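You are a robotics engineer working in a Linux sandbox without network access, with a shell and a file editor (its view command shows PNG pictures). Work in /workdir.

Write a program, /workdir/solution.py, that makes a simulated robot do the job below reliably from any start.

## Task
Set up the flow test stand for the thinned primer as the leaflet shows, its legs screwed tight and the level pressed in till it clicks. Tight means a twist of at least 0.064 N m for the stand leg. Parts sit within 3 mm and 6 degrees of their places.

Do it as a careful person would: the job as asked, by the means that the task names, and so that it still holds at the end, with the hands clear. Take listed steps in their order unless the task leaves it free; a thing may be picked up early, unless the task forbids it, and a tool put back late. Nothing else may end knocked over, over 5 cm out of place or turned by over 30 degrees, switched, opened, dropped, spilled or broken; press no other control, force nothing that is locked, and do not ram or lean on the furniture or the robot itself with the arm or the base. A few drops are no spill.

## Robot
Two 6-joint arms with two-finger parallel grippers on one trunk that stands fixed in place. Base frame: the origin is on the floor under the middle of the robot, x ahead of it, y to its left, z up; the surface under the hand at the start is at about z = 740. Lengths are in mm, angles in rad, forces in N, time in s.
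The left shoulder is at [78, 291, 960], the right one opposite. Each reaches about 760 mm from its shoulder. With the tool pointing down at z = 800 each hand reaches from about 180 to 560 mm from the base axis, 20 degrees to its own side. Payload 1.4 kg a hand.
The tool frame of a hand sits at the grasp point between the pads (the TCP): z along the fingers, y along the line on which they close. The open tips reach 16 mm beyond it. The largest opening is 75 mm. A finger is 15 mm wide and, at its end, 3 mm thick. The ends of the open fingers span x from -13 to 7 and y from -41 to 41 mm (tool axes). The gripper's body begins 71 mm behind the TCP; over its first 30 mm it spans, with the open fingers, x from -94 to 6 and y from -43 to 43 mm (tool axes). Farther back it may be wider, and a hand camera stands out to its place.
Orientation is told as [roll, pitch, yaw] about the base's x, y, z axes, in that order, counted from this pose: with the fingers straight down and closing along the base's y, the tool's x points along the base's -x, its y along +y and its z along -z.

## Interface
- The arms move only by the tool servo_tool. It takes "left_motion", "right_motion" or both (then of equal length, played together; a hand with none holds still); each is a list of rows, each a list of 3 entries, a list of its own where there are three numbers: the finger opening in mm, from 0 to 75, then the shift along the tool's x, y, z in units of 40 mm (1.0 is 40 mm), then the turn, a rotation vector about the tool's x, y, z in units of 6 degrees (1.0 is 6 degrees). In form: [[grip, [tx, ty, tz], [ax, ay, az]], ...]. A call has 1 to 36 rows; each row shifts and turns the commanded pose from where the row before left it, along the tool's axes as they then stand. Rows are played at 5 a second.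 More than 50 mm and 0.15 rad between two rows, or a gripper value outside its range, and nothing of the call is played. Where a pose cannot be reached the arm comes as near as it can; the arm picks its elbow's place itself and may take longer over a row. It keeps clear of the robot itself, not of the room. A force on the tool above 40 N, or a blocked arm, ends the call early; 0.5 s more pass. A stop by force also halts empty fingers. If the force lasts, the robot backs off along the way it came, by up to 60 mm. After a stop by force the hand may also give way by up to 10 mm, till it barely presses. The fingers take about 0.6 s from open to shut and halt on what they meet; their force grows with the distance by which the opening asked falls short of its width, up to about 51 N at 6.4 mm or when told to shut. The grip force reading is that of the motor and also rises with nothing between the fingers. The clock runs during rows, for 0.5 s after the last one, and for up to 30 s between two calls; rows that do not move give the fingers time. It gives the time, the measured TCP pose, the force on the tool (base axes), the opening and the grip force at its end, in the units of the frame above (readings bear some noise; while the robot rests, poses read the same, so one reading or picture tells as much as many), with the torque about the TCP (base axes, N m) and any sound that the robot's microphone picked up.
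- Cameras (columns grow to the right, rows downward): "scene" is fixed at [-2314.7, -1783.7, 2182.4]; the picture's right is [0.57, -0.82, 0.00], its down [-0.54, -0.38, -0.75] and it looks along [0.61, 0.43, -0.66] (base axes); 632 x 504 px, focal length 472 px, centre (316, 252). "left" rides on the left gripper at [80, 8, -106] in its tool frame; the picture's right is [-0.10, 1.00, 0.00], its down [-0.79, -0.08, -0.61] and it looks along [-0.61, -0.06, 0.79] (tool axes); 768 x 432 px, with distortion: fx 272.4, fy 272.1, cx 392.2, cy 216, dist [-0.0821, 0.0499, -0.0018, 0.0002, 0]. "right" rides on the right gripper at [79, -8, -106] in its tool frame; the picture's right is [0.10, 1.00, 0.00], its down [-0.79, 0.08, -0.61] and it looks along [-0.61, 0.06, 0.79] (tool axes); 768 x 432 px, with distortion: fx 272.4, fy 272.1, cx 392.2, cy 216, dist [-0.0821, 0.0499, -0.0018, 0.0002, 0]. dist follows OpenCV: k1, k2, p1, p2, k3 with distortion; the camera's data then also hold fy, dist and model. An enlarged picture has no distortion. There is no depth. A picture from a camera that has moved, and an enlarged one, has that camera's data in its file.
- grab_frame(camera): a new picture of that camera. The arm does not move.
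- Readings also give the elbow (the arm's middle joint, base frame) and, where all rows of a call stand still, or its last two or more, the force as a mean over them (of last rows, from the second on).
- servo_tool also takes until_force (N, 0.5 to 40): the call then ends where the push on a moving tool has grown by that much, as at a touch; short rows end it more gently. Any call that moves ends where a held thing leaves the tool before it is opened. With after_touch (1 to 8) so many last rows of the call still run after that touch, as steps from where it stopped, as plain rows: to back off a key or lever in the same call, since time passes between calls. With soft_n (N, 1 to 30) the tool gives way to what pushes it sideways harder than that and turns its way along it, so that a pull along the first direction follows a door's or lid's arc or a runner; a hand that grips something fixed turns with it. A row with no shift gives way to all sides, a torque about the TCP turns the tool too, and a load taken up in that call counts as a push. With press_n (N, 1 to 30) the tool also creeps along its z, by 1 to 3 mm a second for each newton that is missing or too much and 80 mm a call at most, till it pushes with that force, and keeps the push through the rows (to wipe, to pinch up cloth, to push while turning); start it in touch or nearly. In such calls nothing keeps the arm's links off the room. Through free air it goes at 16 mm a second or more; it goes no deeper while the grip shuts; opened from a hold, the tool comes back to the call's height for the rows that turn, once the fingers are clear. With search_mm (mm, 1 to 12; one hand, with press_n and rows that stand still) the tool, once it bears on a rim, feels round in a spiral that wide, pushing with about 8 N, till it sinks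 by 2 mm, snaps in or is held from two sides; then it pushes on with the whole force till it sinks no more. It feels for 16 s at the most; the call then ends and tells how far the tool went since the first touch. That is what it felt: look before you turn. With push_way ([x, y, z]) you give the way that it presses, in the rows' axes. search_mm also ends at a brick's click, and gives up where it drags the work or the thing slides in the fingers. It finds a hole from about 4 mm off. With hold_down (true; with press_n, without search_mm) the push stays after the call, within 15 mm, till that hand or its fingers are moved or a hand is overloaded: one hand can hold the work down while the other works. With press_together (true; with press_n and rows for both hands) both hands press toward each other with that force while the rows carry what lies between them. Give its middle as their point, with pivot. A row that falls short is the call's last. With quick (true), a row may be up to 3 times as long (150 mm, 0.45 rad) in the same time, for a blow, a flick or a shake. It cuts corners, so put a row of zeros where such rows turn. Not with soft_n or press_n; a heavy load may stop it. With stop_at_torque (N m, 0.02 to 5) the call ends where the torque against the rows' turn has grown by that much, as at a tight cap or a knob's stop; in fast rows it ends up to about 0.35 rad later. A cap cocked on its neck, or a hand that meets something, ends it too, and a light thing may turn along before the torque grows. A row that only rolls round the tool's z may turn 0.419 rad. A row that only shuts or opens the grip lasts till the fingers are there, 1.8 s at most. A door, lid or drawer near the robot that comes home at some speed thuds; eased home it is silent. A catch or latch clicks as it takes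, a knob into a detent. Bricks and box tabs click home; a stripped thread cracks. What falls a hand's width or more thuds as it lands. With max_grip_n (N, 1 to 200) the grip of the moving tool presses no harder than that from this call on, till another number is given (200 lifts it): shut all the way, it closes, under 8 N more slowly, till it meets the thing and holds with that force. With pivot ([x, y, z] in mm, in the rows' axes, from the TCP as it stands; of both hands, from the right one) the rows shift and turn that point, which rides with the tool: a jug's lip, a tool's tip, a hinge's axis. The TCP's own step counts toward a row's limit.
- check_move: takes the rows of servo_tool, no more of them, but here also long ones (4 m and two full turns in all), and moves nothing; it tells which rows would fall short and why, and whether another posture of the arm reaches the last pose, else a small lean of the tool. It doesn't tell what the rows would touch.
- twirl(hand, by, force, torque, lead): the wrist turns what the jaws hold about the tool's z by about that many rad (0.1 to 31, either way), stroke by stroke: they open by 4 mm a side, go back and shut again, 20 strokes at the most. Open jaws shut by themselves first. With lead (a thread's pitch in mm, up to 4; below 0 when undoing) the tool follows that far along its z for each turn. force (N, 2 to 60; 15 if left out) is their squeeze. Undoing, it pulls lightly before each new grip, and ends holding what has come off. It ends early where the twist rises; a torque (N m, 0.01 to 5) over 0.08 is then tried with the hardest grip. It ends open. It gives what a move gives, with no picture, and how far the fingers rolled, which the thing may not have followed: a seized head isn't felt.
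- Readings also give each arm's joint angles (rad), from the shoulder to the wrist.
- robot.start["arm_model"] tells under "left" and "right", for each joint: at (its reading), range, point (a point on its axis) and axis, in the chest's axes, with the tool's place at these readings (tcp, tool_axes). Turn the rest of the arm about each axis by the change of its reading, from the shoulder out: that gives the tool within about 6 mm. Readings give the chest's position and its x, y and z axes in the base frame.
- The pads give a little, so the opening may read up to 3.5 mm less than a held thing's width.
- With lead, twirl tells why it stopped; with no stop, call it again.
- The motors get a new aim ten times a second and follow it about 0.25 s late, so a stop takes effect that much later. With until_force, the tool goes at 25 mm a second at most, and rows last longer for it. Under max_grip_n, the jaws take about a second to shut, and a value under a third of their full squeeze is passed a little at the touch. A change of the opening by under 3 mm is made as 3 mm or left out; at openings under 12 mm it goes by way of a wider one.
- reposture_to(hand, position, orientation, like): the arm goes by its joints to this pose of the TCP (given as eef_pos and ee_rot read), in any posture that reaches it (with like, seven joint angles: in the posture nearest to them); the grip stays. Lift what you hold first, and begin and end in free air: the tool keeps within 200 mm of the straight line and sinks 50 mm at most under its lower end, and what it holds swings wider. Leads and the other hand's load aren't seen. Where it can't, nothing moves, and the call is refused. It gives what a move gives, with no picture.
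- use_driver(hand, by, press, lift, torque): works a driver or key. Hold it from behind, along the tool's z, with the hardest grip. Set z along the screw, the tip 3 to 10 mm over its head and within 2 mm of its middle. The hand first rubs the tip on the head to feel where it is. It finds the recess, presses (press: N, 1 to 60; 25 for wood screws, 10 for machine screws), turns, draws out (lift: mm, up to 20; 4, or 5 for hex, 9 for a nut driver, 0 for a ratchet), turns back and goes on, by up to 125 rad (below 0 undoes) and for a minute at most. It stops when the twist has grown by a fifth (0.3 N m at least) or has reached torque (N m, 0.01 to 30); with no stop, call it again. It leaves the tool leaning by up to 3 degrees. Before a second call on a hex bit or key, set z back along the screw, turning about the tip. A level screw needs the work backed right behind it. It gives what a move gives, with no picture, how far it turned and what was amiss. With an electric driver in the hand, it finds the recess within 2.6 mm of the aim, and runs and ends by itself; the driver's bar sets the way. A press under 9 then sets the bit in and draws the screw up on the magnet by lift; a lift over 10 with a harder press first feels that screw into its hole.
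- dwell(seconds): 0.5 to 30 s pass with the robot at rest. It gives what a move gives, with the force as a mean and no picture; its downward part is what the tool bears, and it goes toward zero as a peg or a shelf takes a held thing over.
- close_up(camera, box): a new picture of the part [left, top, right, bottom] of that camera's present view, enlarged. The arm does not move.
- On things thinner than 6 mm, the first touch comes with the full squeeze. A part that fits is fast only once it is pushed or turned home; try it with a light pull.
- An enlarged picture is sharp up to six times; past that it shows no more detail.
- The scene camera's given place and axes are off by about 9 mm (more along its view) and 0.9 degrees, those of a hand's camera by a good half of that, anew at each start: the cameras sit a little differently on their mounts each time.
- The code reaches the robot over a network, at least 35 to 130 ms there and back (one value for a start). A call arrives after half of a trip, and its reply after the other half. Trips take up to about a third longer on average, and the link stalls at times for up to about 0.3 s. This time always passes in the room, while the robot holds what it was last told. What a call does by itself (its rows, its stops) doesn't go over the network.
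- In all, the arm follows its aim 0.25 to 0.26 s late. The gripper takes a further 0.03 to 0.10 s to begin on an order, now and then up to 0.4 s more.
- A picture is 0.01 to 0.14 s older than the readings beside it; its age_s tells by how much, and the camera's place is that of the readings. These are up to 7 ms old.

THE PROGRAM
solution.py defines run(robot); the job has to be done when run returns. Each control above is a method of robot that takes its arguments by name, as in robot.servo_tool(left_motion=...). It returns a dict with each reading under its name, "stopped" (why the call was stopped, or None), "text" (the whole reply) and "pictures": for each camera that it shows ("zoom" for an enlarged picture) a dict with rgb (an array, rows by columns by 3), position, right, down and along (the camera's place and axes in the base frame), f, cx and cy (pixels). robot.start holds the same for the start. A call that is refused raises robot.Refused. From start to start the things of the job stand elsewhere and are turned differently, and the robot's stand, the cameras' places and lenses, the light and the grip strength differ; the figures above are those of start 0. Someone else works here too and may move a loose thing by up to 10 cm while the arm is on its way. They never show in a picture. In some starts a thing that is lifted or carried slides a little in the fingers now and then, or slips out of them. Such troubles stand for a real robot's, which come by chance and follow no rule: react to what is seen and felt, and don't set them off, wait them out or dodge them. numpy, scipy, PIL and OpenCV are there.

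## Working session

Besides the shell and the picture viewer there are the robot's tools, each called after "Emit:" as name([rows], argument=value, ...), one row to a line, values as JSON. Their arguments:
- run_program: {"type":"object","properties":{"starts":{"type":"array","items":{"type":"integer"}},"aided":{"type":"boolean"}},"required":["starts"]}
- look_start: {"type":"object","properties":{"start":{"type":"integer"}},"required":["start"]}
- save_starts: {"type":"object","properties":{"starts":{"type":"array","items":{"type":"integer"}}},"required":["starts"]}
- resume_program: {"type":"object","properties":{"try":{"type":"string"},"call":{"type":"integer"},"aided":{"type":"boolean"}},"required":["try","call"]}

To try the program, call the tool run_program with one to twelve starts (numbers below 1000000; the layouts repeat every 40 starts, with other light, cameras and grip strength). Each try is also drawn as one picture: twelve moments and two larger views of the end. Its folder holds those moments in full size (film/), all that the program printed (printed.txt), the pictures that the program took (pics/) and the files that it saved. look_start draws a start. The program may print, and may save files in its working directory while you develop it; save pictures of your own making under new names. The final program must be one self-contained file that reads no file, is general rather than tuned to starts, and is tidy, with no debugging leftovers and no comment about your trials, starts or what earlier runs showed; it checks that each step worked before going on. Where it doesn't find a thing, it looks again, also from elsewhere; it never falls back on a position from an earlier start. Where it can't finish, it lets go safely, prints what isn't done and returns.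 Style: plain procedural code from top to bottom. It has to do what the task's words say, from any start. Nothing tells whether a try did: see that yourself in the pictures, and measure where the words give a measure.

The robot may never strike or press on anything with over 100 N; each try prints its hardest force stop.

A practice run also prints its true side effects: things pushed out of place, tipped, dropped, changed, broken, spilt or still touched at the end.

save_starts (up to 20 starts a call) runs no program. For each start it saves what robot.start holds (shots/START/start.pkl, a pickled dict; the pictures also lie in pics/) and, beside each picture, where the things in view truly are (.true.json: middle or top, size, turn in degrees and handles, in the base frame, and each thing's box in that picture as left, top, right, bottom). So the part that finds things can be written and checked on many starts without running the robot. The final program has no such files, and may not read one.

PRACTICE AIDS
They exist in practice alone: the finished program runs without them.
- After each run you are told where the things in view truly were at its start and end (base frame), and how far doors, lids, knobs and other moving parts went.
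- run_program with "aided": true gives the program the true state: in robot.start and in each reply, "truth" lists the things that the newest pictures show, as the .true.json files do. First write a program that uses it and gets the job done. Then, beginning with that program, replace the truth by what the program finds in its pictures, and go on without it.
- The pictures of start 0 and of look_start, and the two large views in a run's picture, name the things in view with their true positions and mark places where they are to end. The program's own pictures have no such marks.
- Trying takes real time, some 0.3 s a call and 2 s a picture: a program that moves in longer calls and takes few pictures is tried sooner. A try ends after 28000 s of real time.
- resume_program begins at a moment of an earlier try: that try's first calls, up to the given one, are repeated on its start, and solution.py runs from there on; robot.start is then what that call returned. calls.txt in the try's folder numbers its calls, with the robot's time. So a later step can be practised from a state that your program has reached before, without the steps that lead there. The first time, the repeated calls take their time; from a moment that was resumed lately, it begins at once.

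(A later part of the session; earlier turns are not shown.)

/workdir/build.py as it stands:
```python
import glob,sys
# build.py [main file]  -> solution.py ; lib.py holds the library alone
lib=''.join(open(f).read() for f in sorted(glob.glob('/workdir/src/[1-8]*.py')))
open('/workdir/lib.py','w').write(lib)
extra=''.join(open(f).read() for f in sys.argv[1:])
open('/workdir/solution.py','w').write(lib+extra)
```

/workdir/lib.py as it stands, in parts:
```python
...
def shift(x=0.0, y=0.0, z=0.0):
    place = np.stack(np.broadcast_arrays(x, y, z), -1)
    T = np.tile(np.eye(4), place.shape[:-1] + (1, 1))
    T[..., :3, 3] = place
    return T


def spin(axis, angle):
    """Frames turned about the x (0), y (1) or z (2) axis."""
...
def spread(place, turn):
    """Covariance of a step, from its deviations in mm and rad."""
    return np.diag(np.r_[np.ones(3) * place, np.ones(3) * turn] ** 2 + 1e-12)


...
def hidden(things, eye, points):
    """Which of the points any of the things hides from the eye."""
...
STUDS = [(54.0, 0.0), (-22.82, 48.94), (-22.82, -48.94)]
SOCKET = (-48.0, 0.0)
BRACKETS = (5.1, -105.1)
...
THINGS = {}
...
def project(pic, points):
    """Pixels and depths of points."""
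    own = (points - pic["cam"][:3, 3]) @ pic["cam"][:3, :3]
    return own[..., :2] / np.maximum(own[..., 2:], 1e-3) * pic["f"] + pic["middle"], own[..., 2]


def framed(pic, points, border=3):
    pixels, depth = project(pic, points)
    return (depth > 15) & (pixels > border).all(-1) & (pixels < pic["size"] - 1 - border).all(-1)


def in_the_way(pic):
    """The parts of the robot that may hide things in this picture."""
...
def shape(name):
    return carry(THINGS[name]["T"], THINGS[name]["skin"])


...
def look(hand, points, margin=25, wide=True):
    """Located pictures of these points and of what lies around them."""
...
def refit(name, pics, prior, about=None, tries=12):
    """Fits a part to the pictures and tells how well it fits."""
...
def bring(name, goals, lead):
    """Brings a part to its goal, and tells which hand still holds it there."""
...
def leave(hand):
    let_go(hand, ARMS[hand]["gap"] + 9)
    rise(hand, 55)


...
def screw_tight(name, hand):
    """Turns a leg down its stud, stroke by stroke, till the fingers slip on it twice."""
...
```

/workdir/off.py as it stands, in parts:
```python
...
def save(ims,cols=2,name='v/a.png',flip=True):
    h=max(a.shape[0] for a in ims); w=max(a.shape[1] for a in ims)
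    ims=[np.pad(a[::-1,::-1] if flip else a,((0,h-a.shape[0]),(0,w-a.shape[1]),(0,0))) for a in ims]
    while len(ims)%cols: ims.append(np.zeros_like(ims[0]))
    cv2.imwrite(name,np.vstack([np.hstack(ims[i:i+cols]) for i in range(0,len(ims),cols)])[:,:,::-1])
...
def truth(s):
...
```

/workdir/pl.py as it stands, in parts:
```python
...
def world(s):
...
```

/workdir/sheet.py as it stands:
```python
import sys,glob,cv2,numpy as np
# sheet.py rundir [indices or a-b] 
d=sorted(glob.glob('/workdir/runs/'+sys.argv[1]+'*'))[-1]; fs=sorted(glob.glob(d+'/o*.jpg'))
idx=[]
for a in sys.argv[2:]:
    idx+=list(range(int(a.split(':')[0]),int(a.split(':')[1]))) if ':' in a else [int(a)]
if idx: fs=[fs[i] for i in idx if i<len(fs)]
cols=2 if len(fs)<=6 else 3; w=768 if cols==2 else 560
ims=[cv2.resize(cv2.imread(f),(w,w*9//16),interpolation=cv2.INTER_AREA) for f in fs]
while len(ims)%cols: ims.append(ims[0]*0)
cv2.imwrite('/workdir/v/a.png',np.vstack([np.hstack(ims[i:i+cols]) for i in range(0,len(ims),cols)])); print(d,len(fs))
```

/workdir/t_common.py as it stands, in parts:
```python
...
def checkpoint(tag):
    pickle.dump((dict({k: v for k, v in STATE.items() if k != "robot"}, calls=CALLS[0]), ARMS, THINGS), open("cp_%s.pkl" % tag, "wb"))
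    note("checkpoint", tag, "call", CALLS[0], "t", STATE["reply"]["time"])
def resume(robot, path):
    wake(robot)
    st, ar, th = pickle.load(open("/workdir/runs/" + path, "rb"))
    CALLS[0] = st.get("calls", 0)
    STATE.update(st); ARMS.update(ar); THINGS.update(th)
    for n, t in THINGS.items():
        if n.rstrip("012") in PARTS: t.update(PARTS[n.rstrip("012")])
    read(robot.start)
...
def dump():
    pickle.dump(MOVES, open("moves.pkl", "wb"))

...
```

View /workdir/runs/033_start0/film.png

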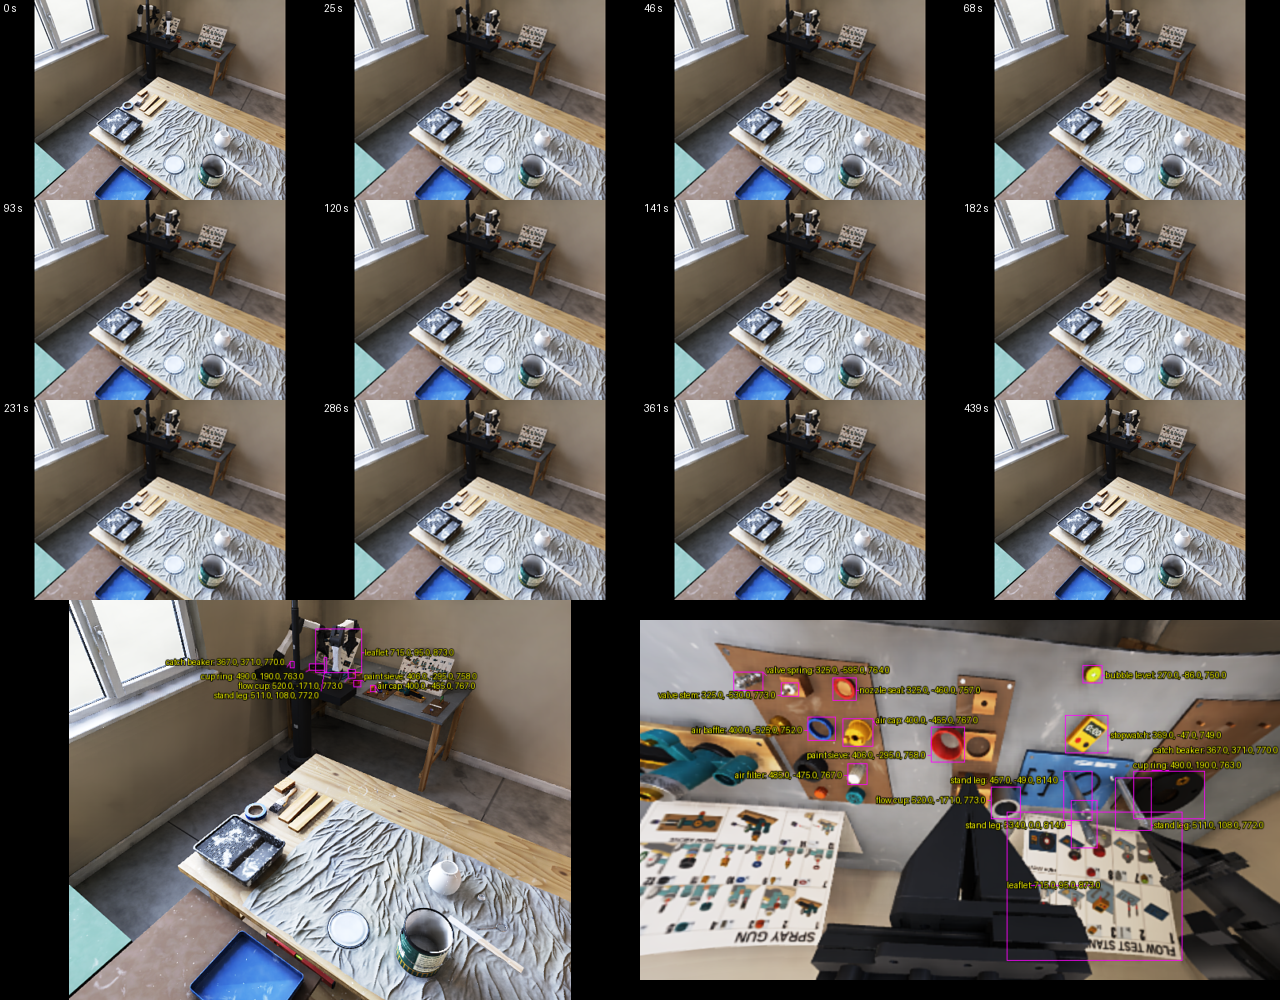

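```bash
cd /workdir; python3 sheet.py 033 3:9; ls runs/033_start0/film runs/033_start0/pics | head -40
```

```text
/workdir/runs/033_start0 6
runs/033_start0/film:
00_0s.png
01_25s.png
02_46s.png
03_68s.png
04_93s.png
05_120s.png
06_141s.png
07_182s.png
08_231s.png
09_286s.png
10_361s.png
11_439s.png

runs/033_start0/pics:
000_left.json
000_left.png
000_right.json
000_right.png
000_scene.json
000_scene.png
003_zoom.json
003_zoom.png
006_zoom.json
006_zoom.png
007_zoom.json
007_zoom.png
009_zoom.json
009_zoom.png
012_zoom.json
012_zoom.png
014_zoom.json
014_zoom.png
020_zoom.json
020_zoom.png
021_zoom.json
021_zoom.png
038_zoom.json
038_zoom.png
039_zoom.json
```

```bash
cd /workdir; cat > t_leg2.py <<'EOF'

def run(robot):
    resume(robot, "033_start0/cp_leg1.pkl")
    try:
        steps()
    finally:
        dump()
def steps():
    for name, stud in (("leg2", 1),):
        hand = bring(name, [shift(*STUDS[stud], 15)], 9.5)
        leave(hand)
        THINGS[name]["T"] = shift(*STUDS[stud], 13.5)
        screw_tight(name, hand)
        refit(name, look(hand, shape(name)), spread(1.5, 0.01))
        THINGS[name]["T"] = shift(*STUDS[stud], 12)
        THINGS[name]["fixed"] = True
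        checkpoint(name)
    g = shift(*BRACKETS, 14)
    W = [shift(0,0,up)@g@shift(0,-21.5,0)@spin(0,t)@shift(0,22 if t else 21.5,0) for up,t in ((0,0),(2.5,0),(0.7,.14),(3,.14))]
    for name, goals, lead in (("stopwatch", W, 7), ("beaker", [shift(0, 0, 15)], 5), ("ring", [shift(0, 0, 122)], 14)):
        hand = bring(name, goals, lead)
        leave(hand)
        refit(name, look(hand, shape(name)), spread(2, 0.02))
        checkpoint(name)
    hand = bring("level", [shift(*SOCKET, 126)], 7)
    checkpoint("level")
EOF
python3 build.py t_common.py t_leg2.py
```

```text
(no output)
```

Emit:
resume_program(try="033_start0", call=222)

```text
start 0: the program crashed; ended at 439 s after 14 calls; force stops 0; side effects: none; picture: runs/034_start0/film.png
truly, at the start (base frame, mm): catch beaker middle [367.0, 371.0, 770.0], turned -125.0 degrees; cup ring middle [490.0, 190.0, 763.0], turned -90.0 degrees; flow cup middle [520.0, -171.0, 773.0], turned 72.0 degrees; paint sieve middle [406.0, -295.0, 758.0], turned 61.0 degrees; stopwatch middle [369.0, -47.0, 749.0], turned 68.0 degrees; stand leg middle [330.0, 240.0, 808.0], turned -90.0 degrees; stand leg middle [330.0, 190.0, 808.0], turned -90.0 degrees; stand leg middle [330.0, 140.0, 808.0], turned -90.0 degrees; bubble level middle [270.0, -86.0, 750.0], turned 101.0 degrees; air cap middle [400.0, -455.0, 767.0], turned -90.0 degrees; nozzle seal middle [325.0, -460.0, 757.0], turned -90.0 degrees
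truly, at the end (base frame, mm): catch beaker middle [367.0, 371.0, 770.0], turned -125.0 degrees; cup ring middle [490.0, 190.0, 763.0], turned -90.0 degrees; flow cup middle [520.0, -171.0, 773.0], turned 72.0 degrees; paint sieve middle [406.0, -295.0, 758.0], turned 61.0 degrees; stopwatch middle [369.0, -47.0, 749.0], turned 68.0 degrees; stand leg middle [456.0, 71.0, 814.0], turned -74.0 degrees; stand leg middle [457.0, -49.0, 814.0], turned -90.0 degrees; stand leg middle [534.0, 0.0, 814.0], turned -135.0 degrees; bubble level middle [270.0, -86.0, 750.0], turned 101.0 degrees; leaflet middle [715.0, 95.0, 873.0], turned -98.0 degrees; nozzle seal middle [325.0, -460.0, 757.0], turned -90.0 degrees; air cap middle [400.0, -455.0, 767.0], turned -90.0 degrees; valve stem middle [325.0, -530.0, 773.0], turned -90.0 degrees; air filter middle [485.0, -475.0, 767.0], turned -90.0 degrees; air baffle middle [400.0, -525.0, 752.0], turned -90.0 degrees; valve spring middle [325.0, -595.0, 764.0], turned -90.0 degrees
Traceback (most recent call last):
  File "solution.py", line 1416, in run
    steps()
    ~~~~~^^
  File "solution.py", line 1421, in steps
    hand = bring(name, [shift(*STUDS[stud], 15)], 9.5)
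  File "solution.py", line 1228, in bring
    put(hand, move["goal"], lead if move["final"] else 0)
    ~~~^^^^^^^^^^^^^^^^^^^^^^^^^^^^^^^^^^^^^^^^^^^^^^^^^^
  File "solution.py", line 1209, in put
    travel(hand, shift(0, 0, lead + 25) @ goal @ inv(grasp))
    ~~~~~~^^^^^^^^^^^^^^^^^^^^^^^^^^^^^^^^^^^^^^^^^^^^^^^^^^
  File "solution.py", line 841, in travel
    return follow(hand, [b for a, b in stretches], pace)
  File "solution.py", line 555, in follow
    play(hand, aims + aims[-1:])
    ~~~~^^^^^^^^^^^^^^^^^^^^^^^^
  File "solution.py", line 1410, in play
    _play2(hand, aims, **options)
    ~~~~~~^^^^^^^^^^^^^^^^^^^^^^^
  File "solution.py", line 1353, in play
    _play(hand, aims, **options)
    ~~~~~^^^^^^^^^^^^^^^^^^^^^^^
  File "solution.py", line 536, in play
    raise Trouble(f"the {hand} arm was stopped: {reply['stopped']}")
<run_path>.Trouble: the left arm was stopped: stopped in row 11 (left hand): the held thing left the tool; the commanded pose is now the measured one
```

```bash
cd /workdir; ./lg 034
```

```text
/workdir/runs/034_start0
take leg2 left 18 p-20 h59 grip at [ 0. 0. 107.82] final call 223 t 417.70
 refit leg2 0.68 moved [-0.04 0.04 -0.31 -0.03 -0.02 -0. ] at [-150.04 240.04 5.69] tilt 0 pic 0
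took F [-0.9 -0.7 -1. ] M [ 0.01 -0.01 0.01] lean [ 4. -9. -15. 11. -3. -3.] gap 17.1 28N
put [-22.82 48.94 15. ] p-20 h74 call 235
```

```bash
cd /workdir; ls /tmp/sv*.pkl | wc -l; cat > gal.py <<'EOF'
from pl import *
names=sys.argv[1].split(',')
ims=[]
for s in range(20):
    pics=world(s)
    for n in names:
        if n not in THINGS: ims+= [np.zeros((128,128,3),np.uint8)]*2; continue
        c=shape(n).mean(0); best=[]
        for p in pics:
            if framed(p,c[None],25)[0] and not hidden(in_the_way(p),p['cam'][:3,3],c[None])[0]:
                u,d=project(p,c[None]); best.append((d[0],u[0],p))
        best.sort(key=lambda b:b[0])
        for k in (0,1):
            if k>=len(best): ims.append(np.zeros((128,128,3),np.uint8)); continue
            d,u,p=best[k]; r=(55 if n!='level' else 30)*p['f']/d
            M=np.array([[2*r/128,0,u[0]-r],[0,2*r/128,u[1]-r]])
            a=cv2.warpAffine(p['rgb'],M,(128,128),flags=cv2.WARP_INVERSE_MAP|cv2.INTER_CUBIC)[::-1,::-1].copy()
            cv2.putText(a,str(s),(2,12),0,.45,(255,0,255),1); ims.append(a)
save(ims,cols=12 if len(names)!=5 else 10,flip=False)
print(pics[0]['rgb'].shape,pics[0]['f'],len(pics))
EOF
python3 gal.py beaker,cup,sieve
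```

```text
24
(435, 768, 3) 265.0 10
```

View /workdir/v/a.png

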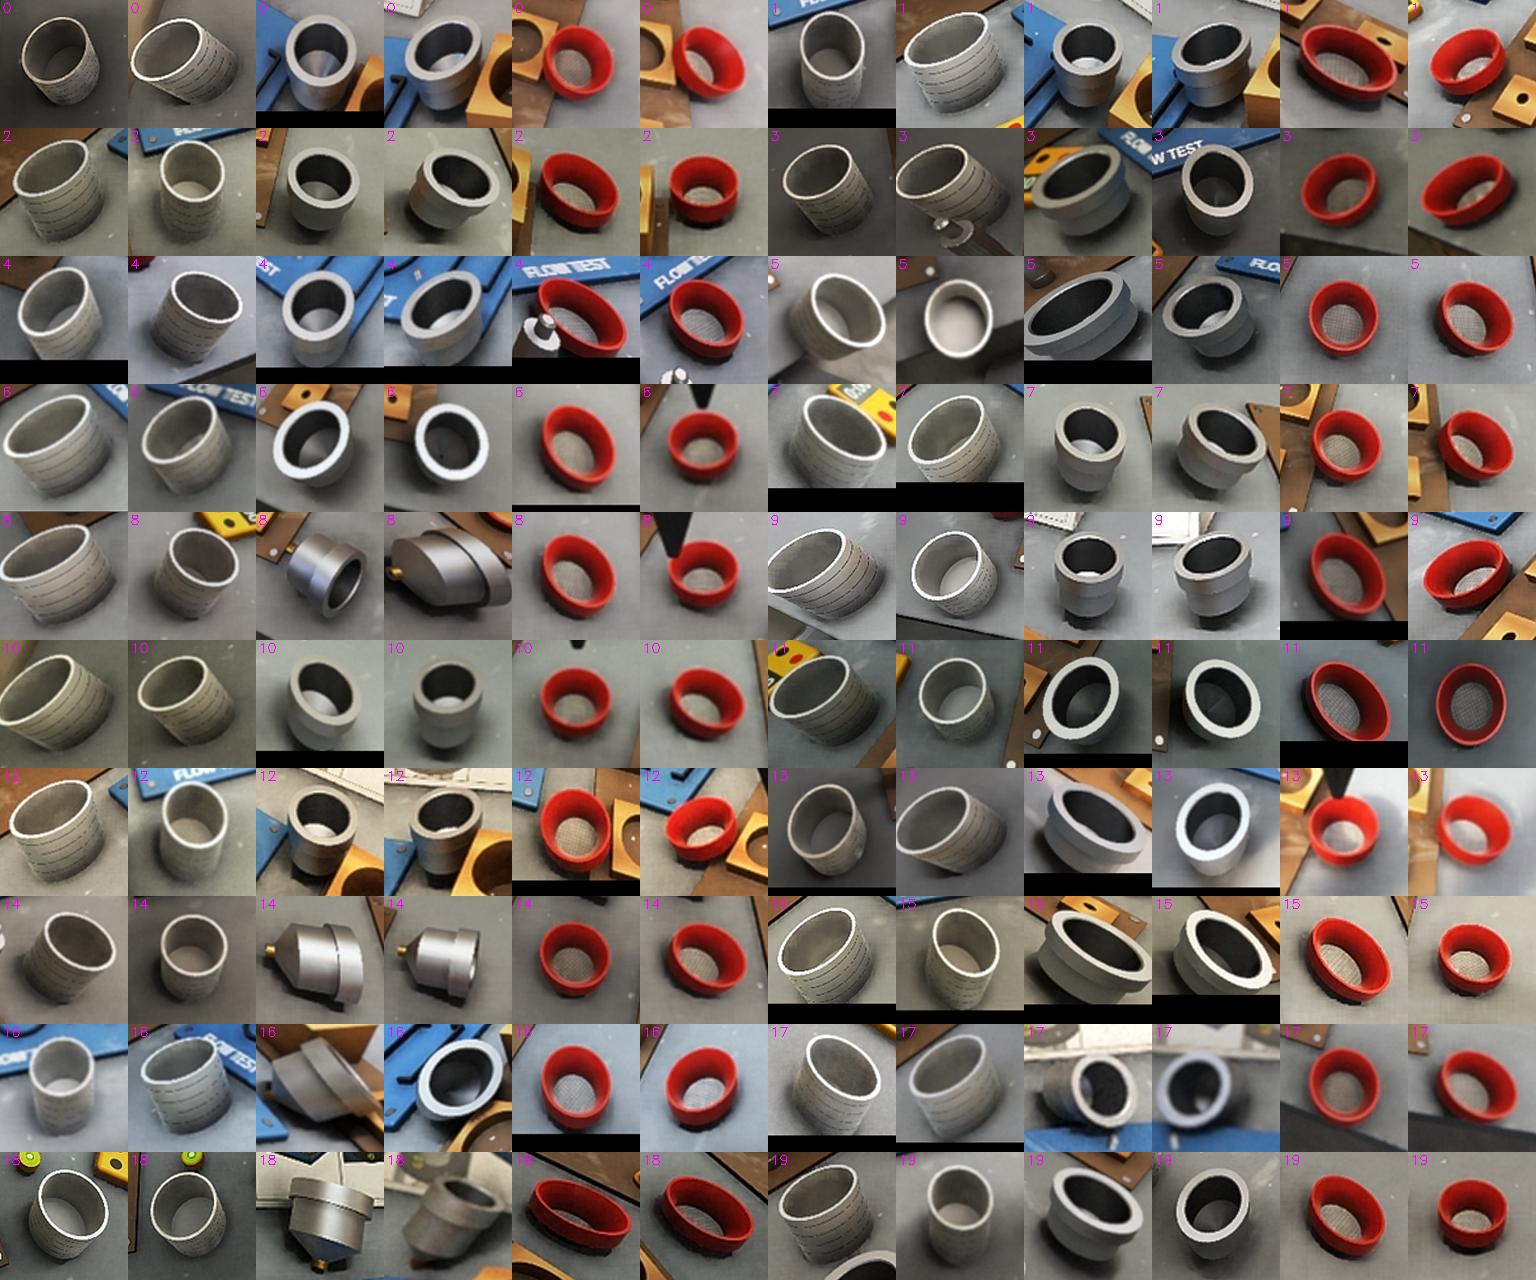

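```bash
cd /workdir; python3 gal.py level,stopwatch,leg1
```

```text
(435, 768, 3) 265.0 10
```

View /workdir/v/a.png

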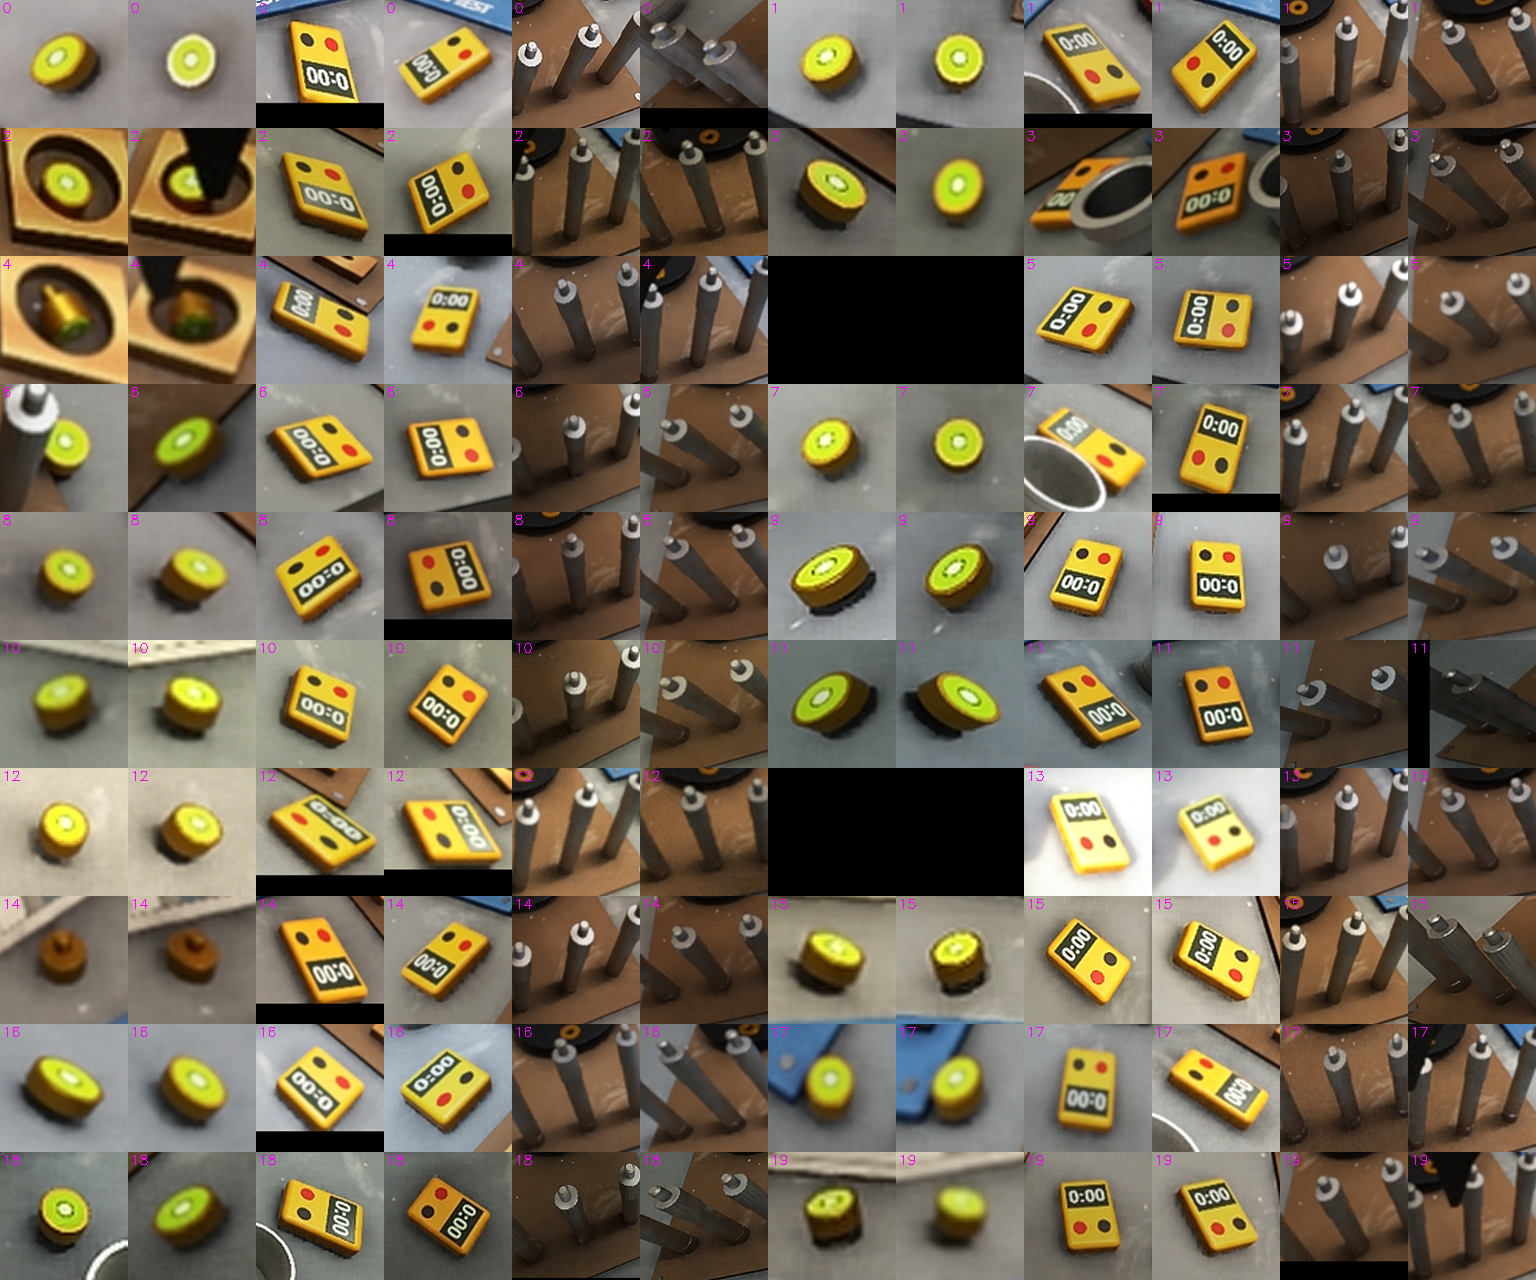

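```bash
cd /workdir; python3 - <<'EOF'
from pl import *
for s in range(20):
    t=truth(s)
    print(s,t['origin'][:2],' | '.join('%s %d,%d,%d t%d'%(k.split()[-1],*t[k]['at'],t[k]['tilt']) for k in ('stopwatch','catch beaker','flow cup','paint sieve','bubble level','leaflet') if k in t))
pics=world(5); save([p['rgb'] for p in pics[:10]],cols=3)
a=cv2.imread('v/a.png'); cv2.imwrite('v/a.png',cv2.resize(a,None,fx=.75,fy=.75,interpolation=cv2.INTER_AREA))
EOF
```

```text
0 [480.   0.] stopwatch -111,-47,9 t0 | beaker -113,371,30 t0 | cup 40,-171,33 t0 | sieve -74,-295,18 t13 | level -210,-86,10 t0
1 [530.  50.] stopwatch -115,-64,9 t0 | beaker -121,36,30 t0 | cup 31,-163,33 t0 | sieve -138,-183,18 t12 | level -216,-175,10 t0
2 [580.   0.] stopwatch -165,-101,9 t0 | beaker -122,52,30 t0 | cup -161,-327,33 t0 | sieve 78,-314,14 t0 | level -79,-235,16 t0
3 [530. 100.] stopwatch -118,58,9 t0 | beaker -44,319,30 t0 | cup -112,-29,33 t0 | sieve -202,-76,14 t0 | level -144,-159,10 t0
4 [580.   0.] stopwatch -166,-149,9 t0 | beaker -204,54,30 t0 | cup -77,-125,33 t0 | sieve -98,35,14 t0 | level -70,-238,17 t90
5 [480.  50.] stopwatch -190,-132,9 t0 | beaker -228,102,30 t0 | cup -137,18,33 t0 | sieve -117,-350,14 t0 | leaflet 212,-113,133 t0
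6 [480. 100.] stopwatch -197,-87,9 t0 | beaker -108,-20,30 t0 | cup -193,-294,33 t0 | sieve -33,-346,14 t0 | level -134,101,10 t0
7 [530.   0.] stopwatch -128,-97,9 t0 | beaker -128,-8,30 t0 | cup 20,-349,33 t0 | sieve -116,-304,17 t9 | level -209,-109,10 t0
8 [530. 100.] stopwatch -131,-63,9 t0 | beaker -179,27,30 t0 | cup -179,-328,26 t82 | sieve -57,-350,14 t0 | level -169,-136,10 t0
9 [480. 150.] stopwatch -91,-342,9 t0 | beaker -206,-159,30 t0 | cup 139,-256,33 t0 | sieve -114,-168,14 t0 | level -105,3,10 t0
10 [480. 100.] stopwatch -167,-66,9 t0 | beaker 36,359,30 t0 | cup 98,-342,33 t0 | sieve -41,-363,14 t0 | level 128,-88,10 t0 | leaflet 266,46,133 t0
11 [430. 100.] stopwatch -132,-61,9 t0 | beaker -142,-151,30 t0 | cup -147,-319,33 t0 | sieve -183,47,14 t0 | level -207,-129,10 t0
12 [530.   0.] stopwatch -178,-142,9 t0 | beaker -112,49,30 t0 | cup 68,-177,33 t0 | sieve -78,-180,17 t11 | level -93,-340,10 t0
13 [530.  50.] stopwatch 92,-339,9 t0 | beaker -183,321,30 t0 | cup -138,-104,33 t0 | sieve -105,-309,14 t0
14 [480.  50.] stopwatch -125,-124,9 t0 | beaker -150,42,30 t0 | cup 15,-340,26 t83 | sieve -83,-360,14 t0 | level 122,50,10 t180
15 [530.   0.] stopwatch -157,-361,9 t0 | beaker -130,5,30 t0 | cup -171,-131,33 t0 | sieve -61,-345,14 t0 | level 110,-84,10 t0
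16 [580. 150.] stopwatch -140,-135,9 t0 | beaker -101,-30,30 t0 | cup -36,-181,27 t43 | sieve -36,-349,14 t0 | level -214,-295,10 t0
17 [580.   0.] stopwatch -136,-117,9 t0 | beaker -153,18,30 t0 | cup 107,-1,26 t48 | sieve -216,-313,14 t0 | level -53,-158,10 t0
18 [480. 150.] stopwatch -149,-40,9 t0 | beaker -172,55,30 t0 | cup 118,-121,26 t48 | sieve -53,-344,14 t0 | level -112,53,10 t0
19 [580.  50.] stopwatch -171,-357,9 t0 | beaker -151,13,30 t0 | cup -178,-95,33 t0 | sieve 51,-348,14 t0 | level 123,-27,10 t0
```

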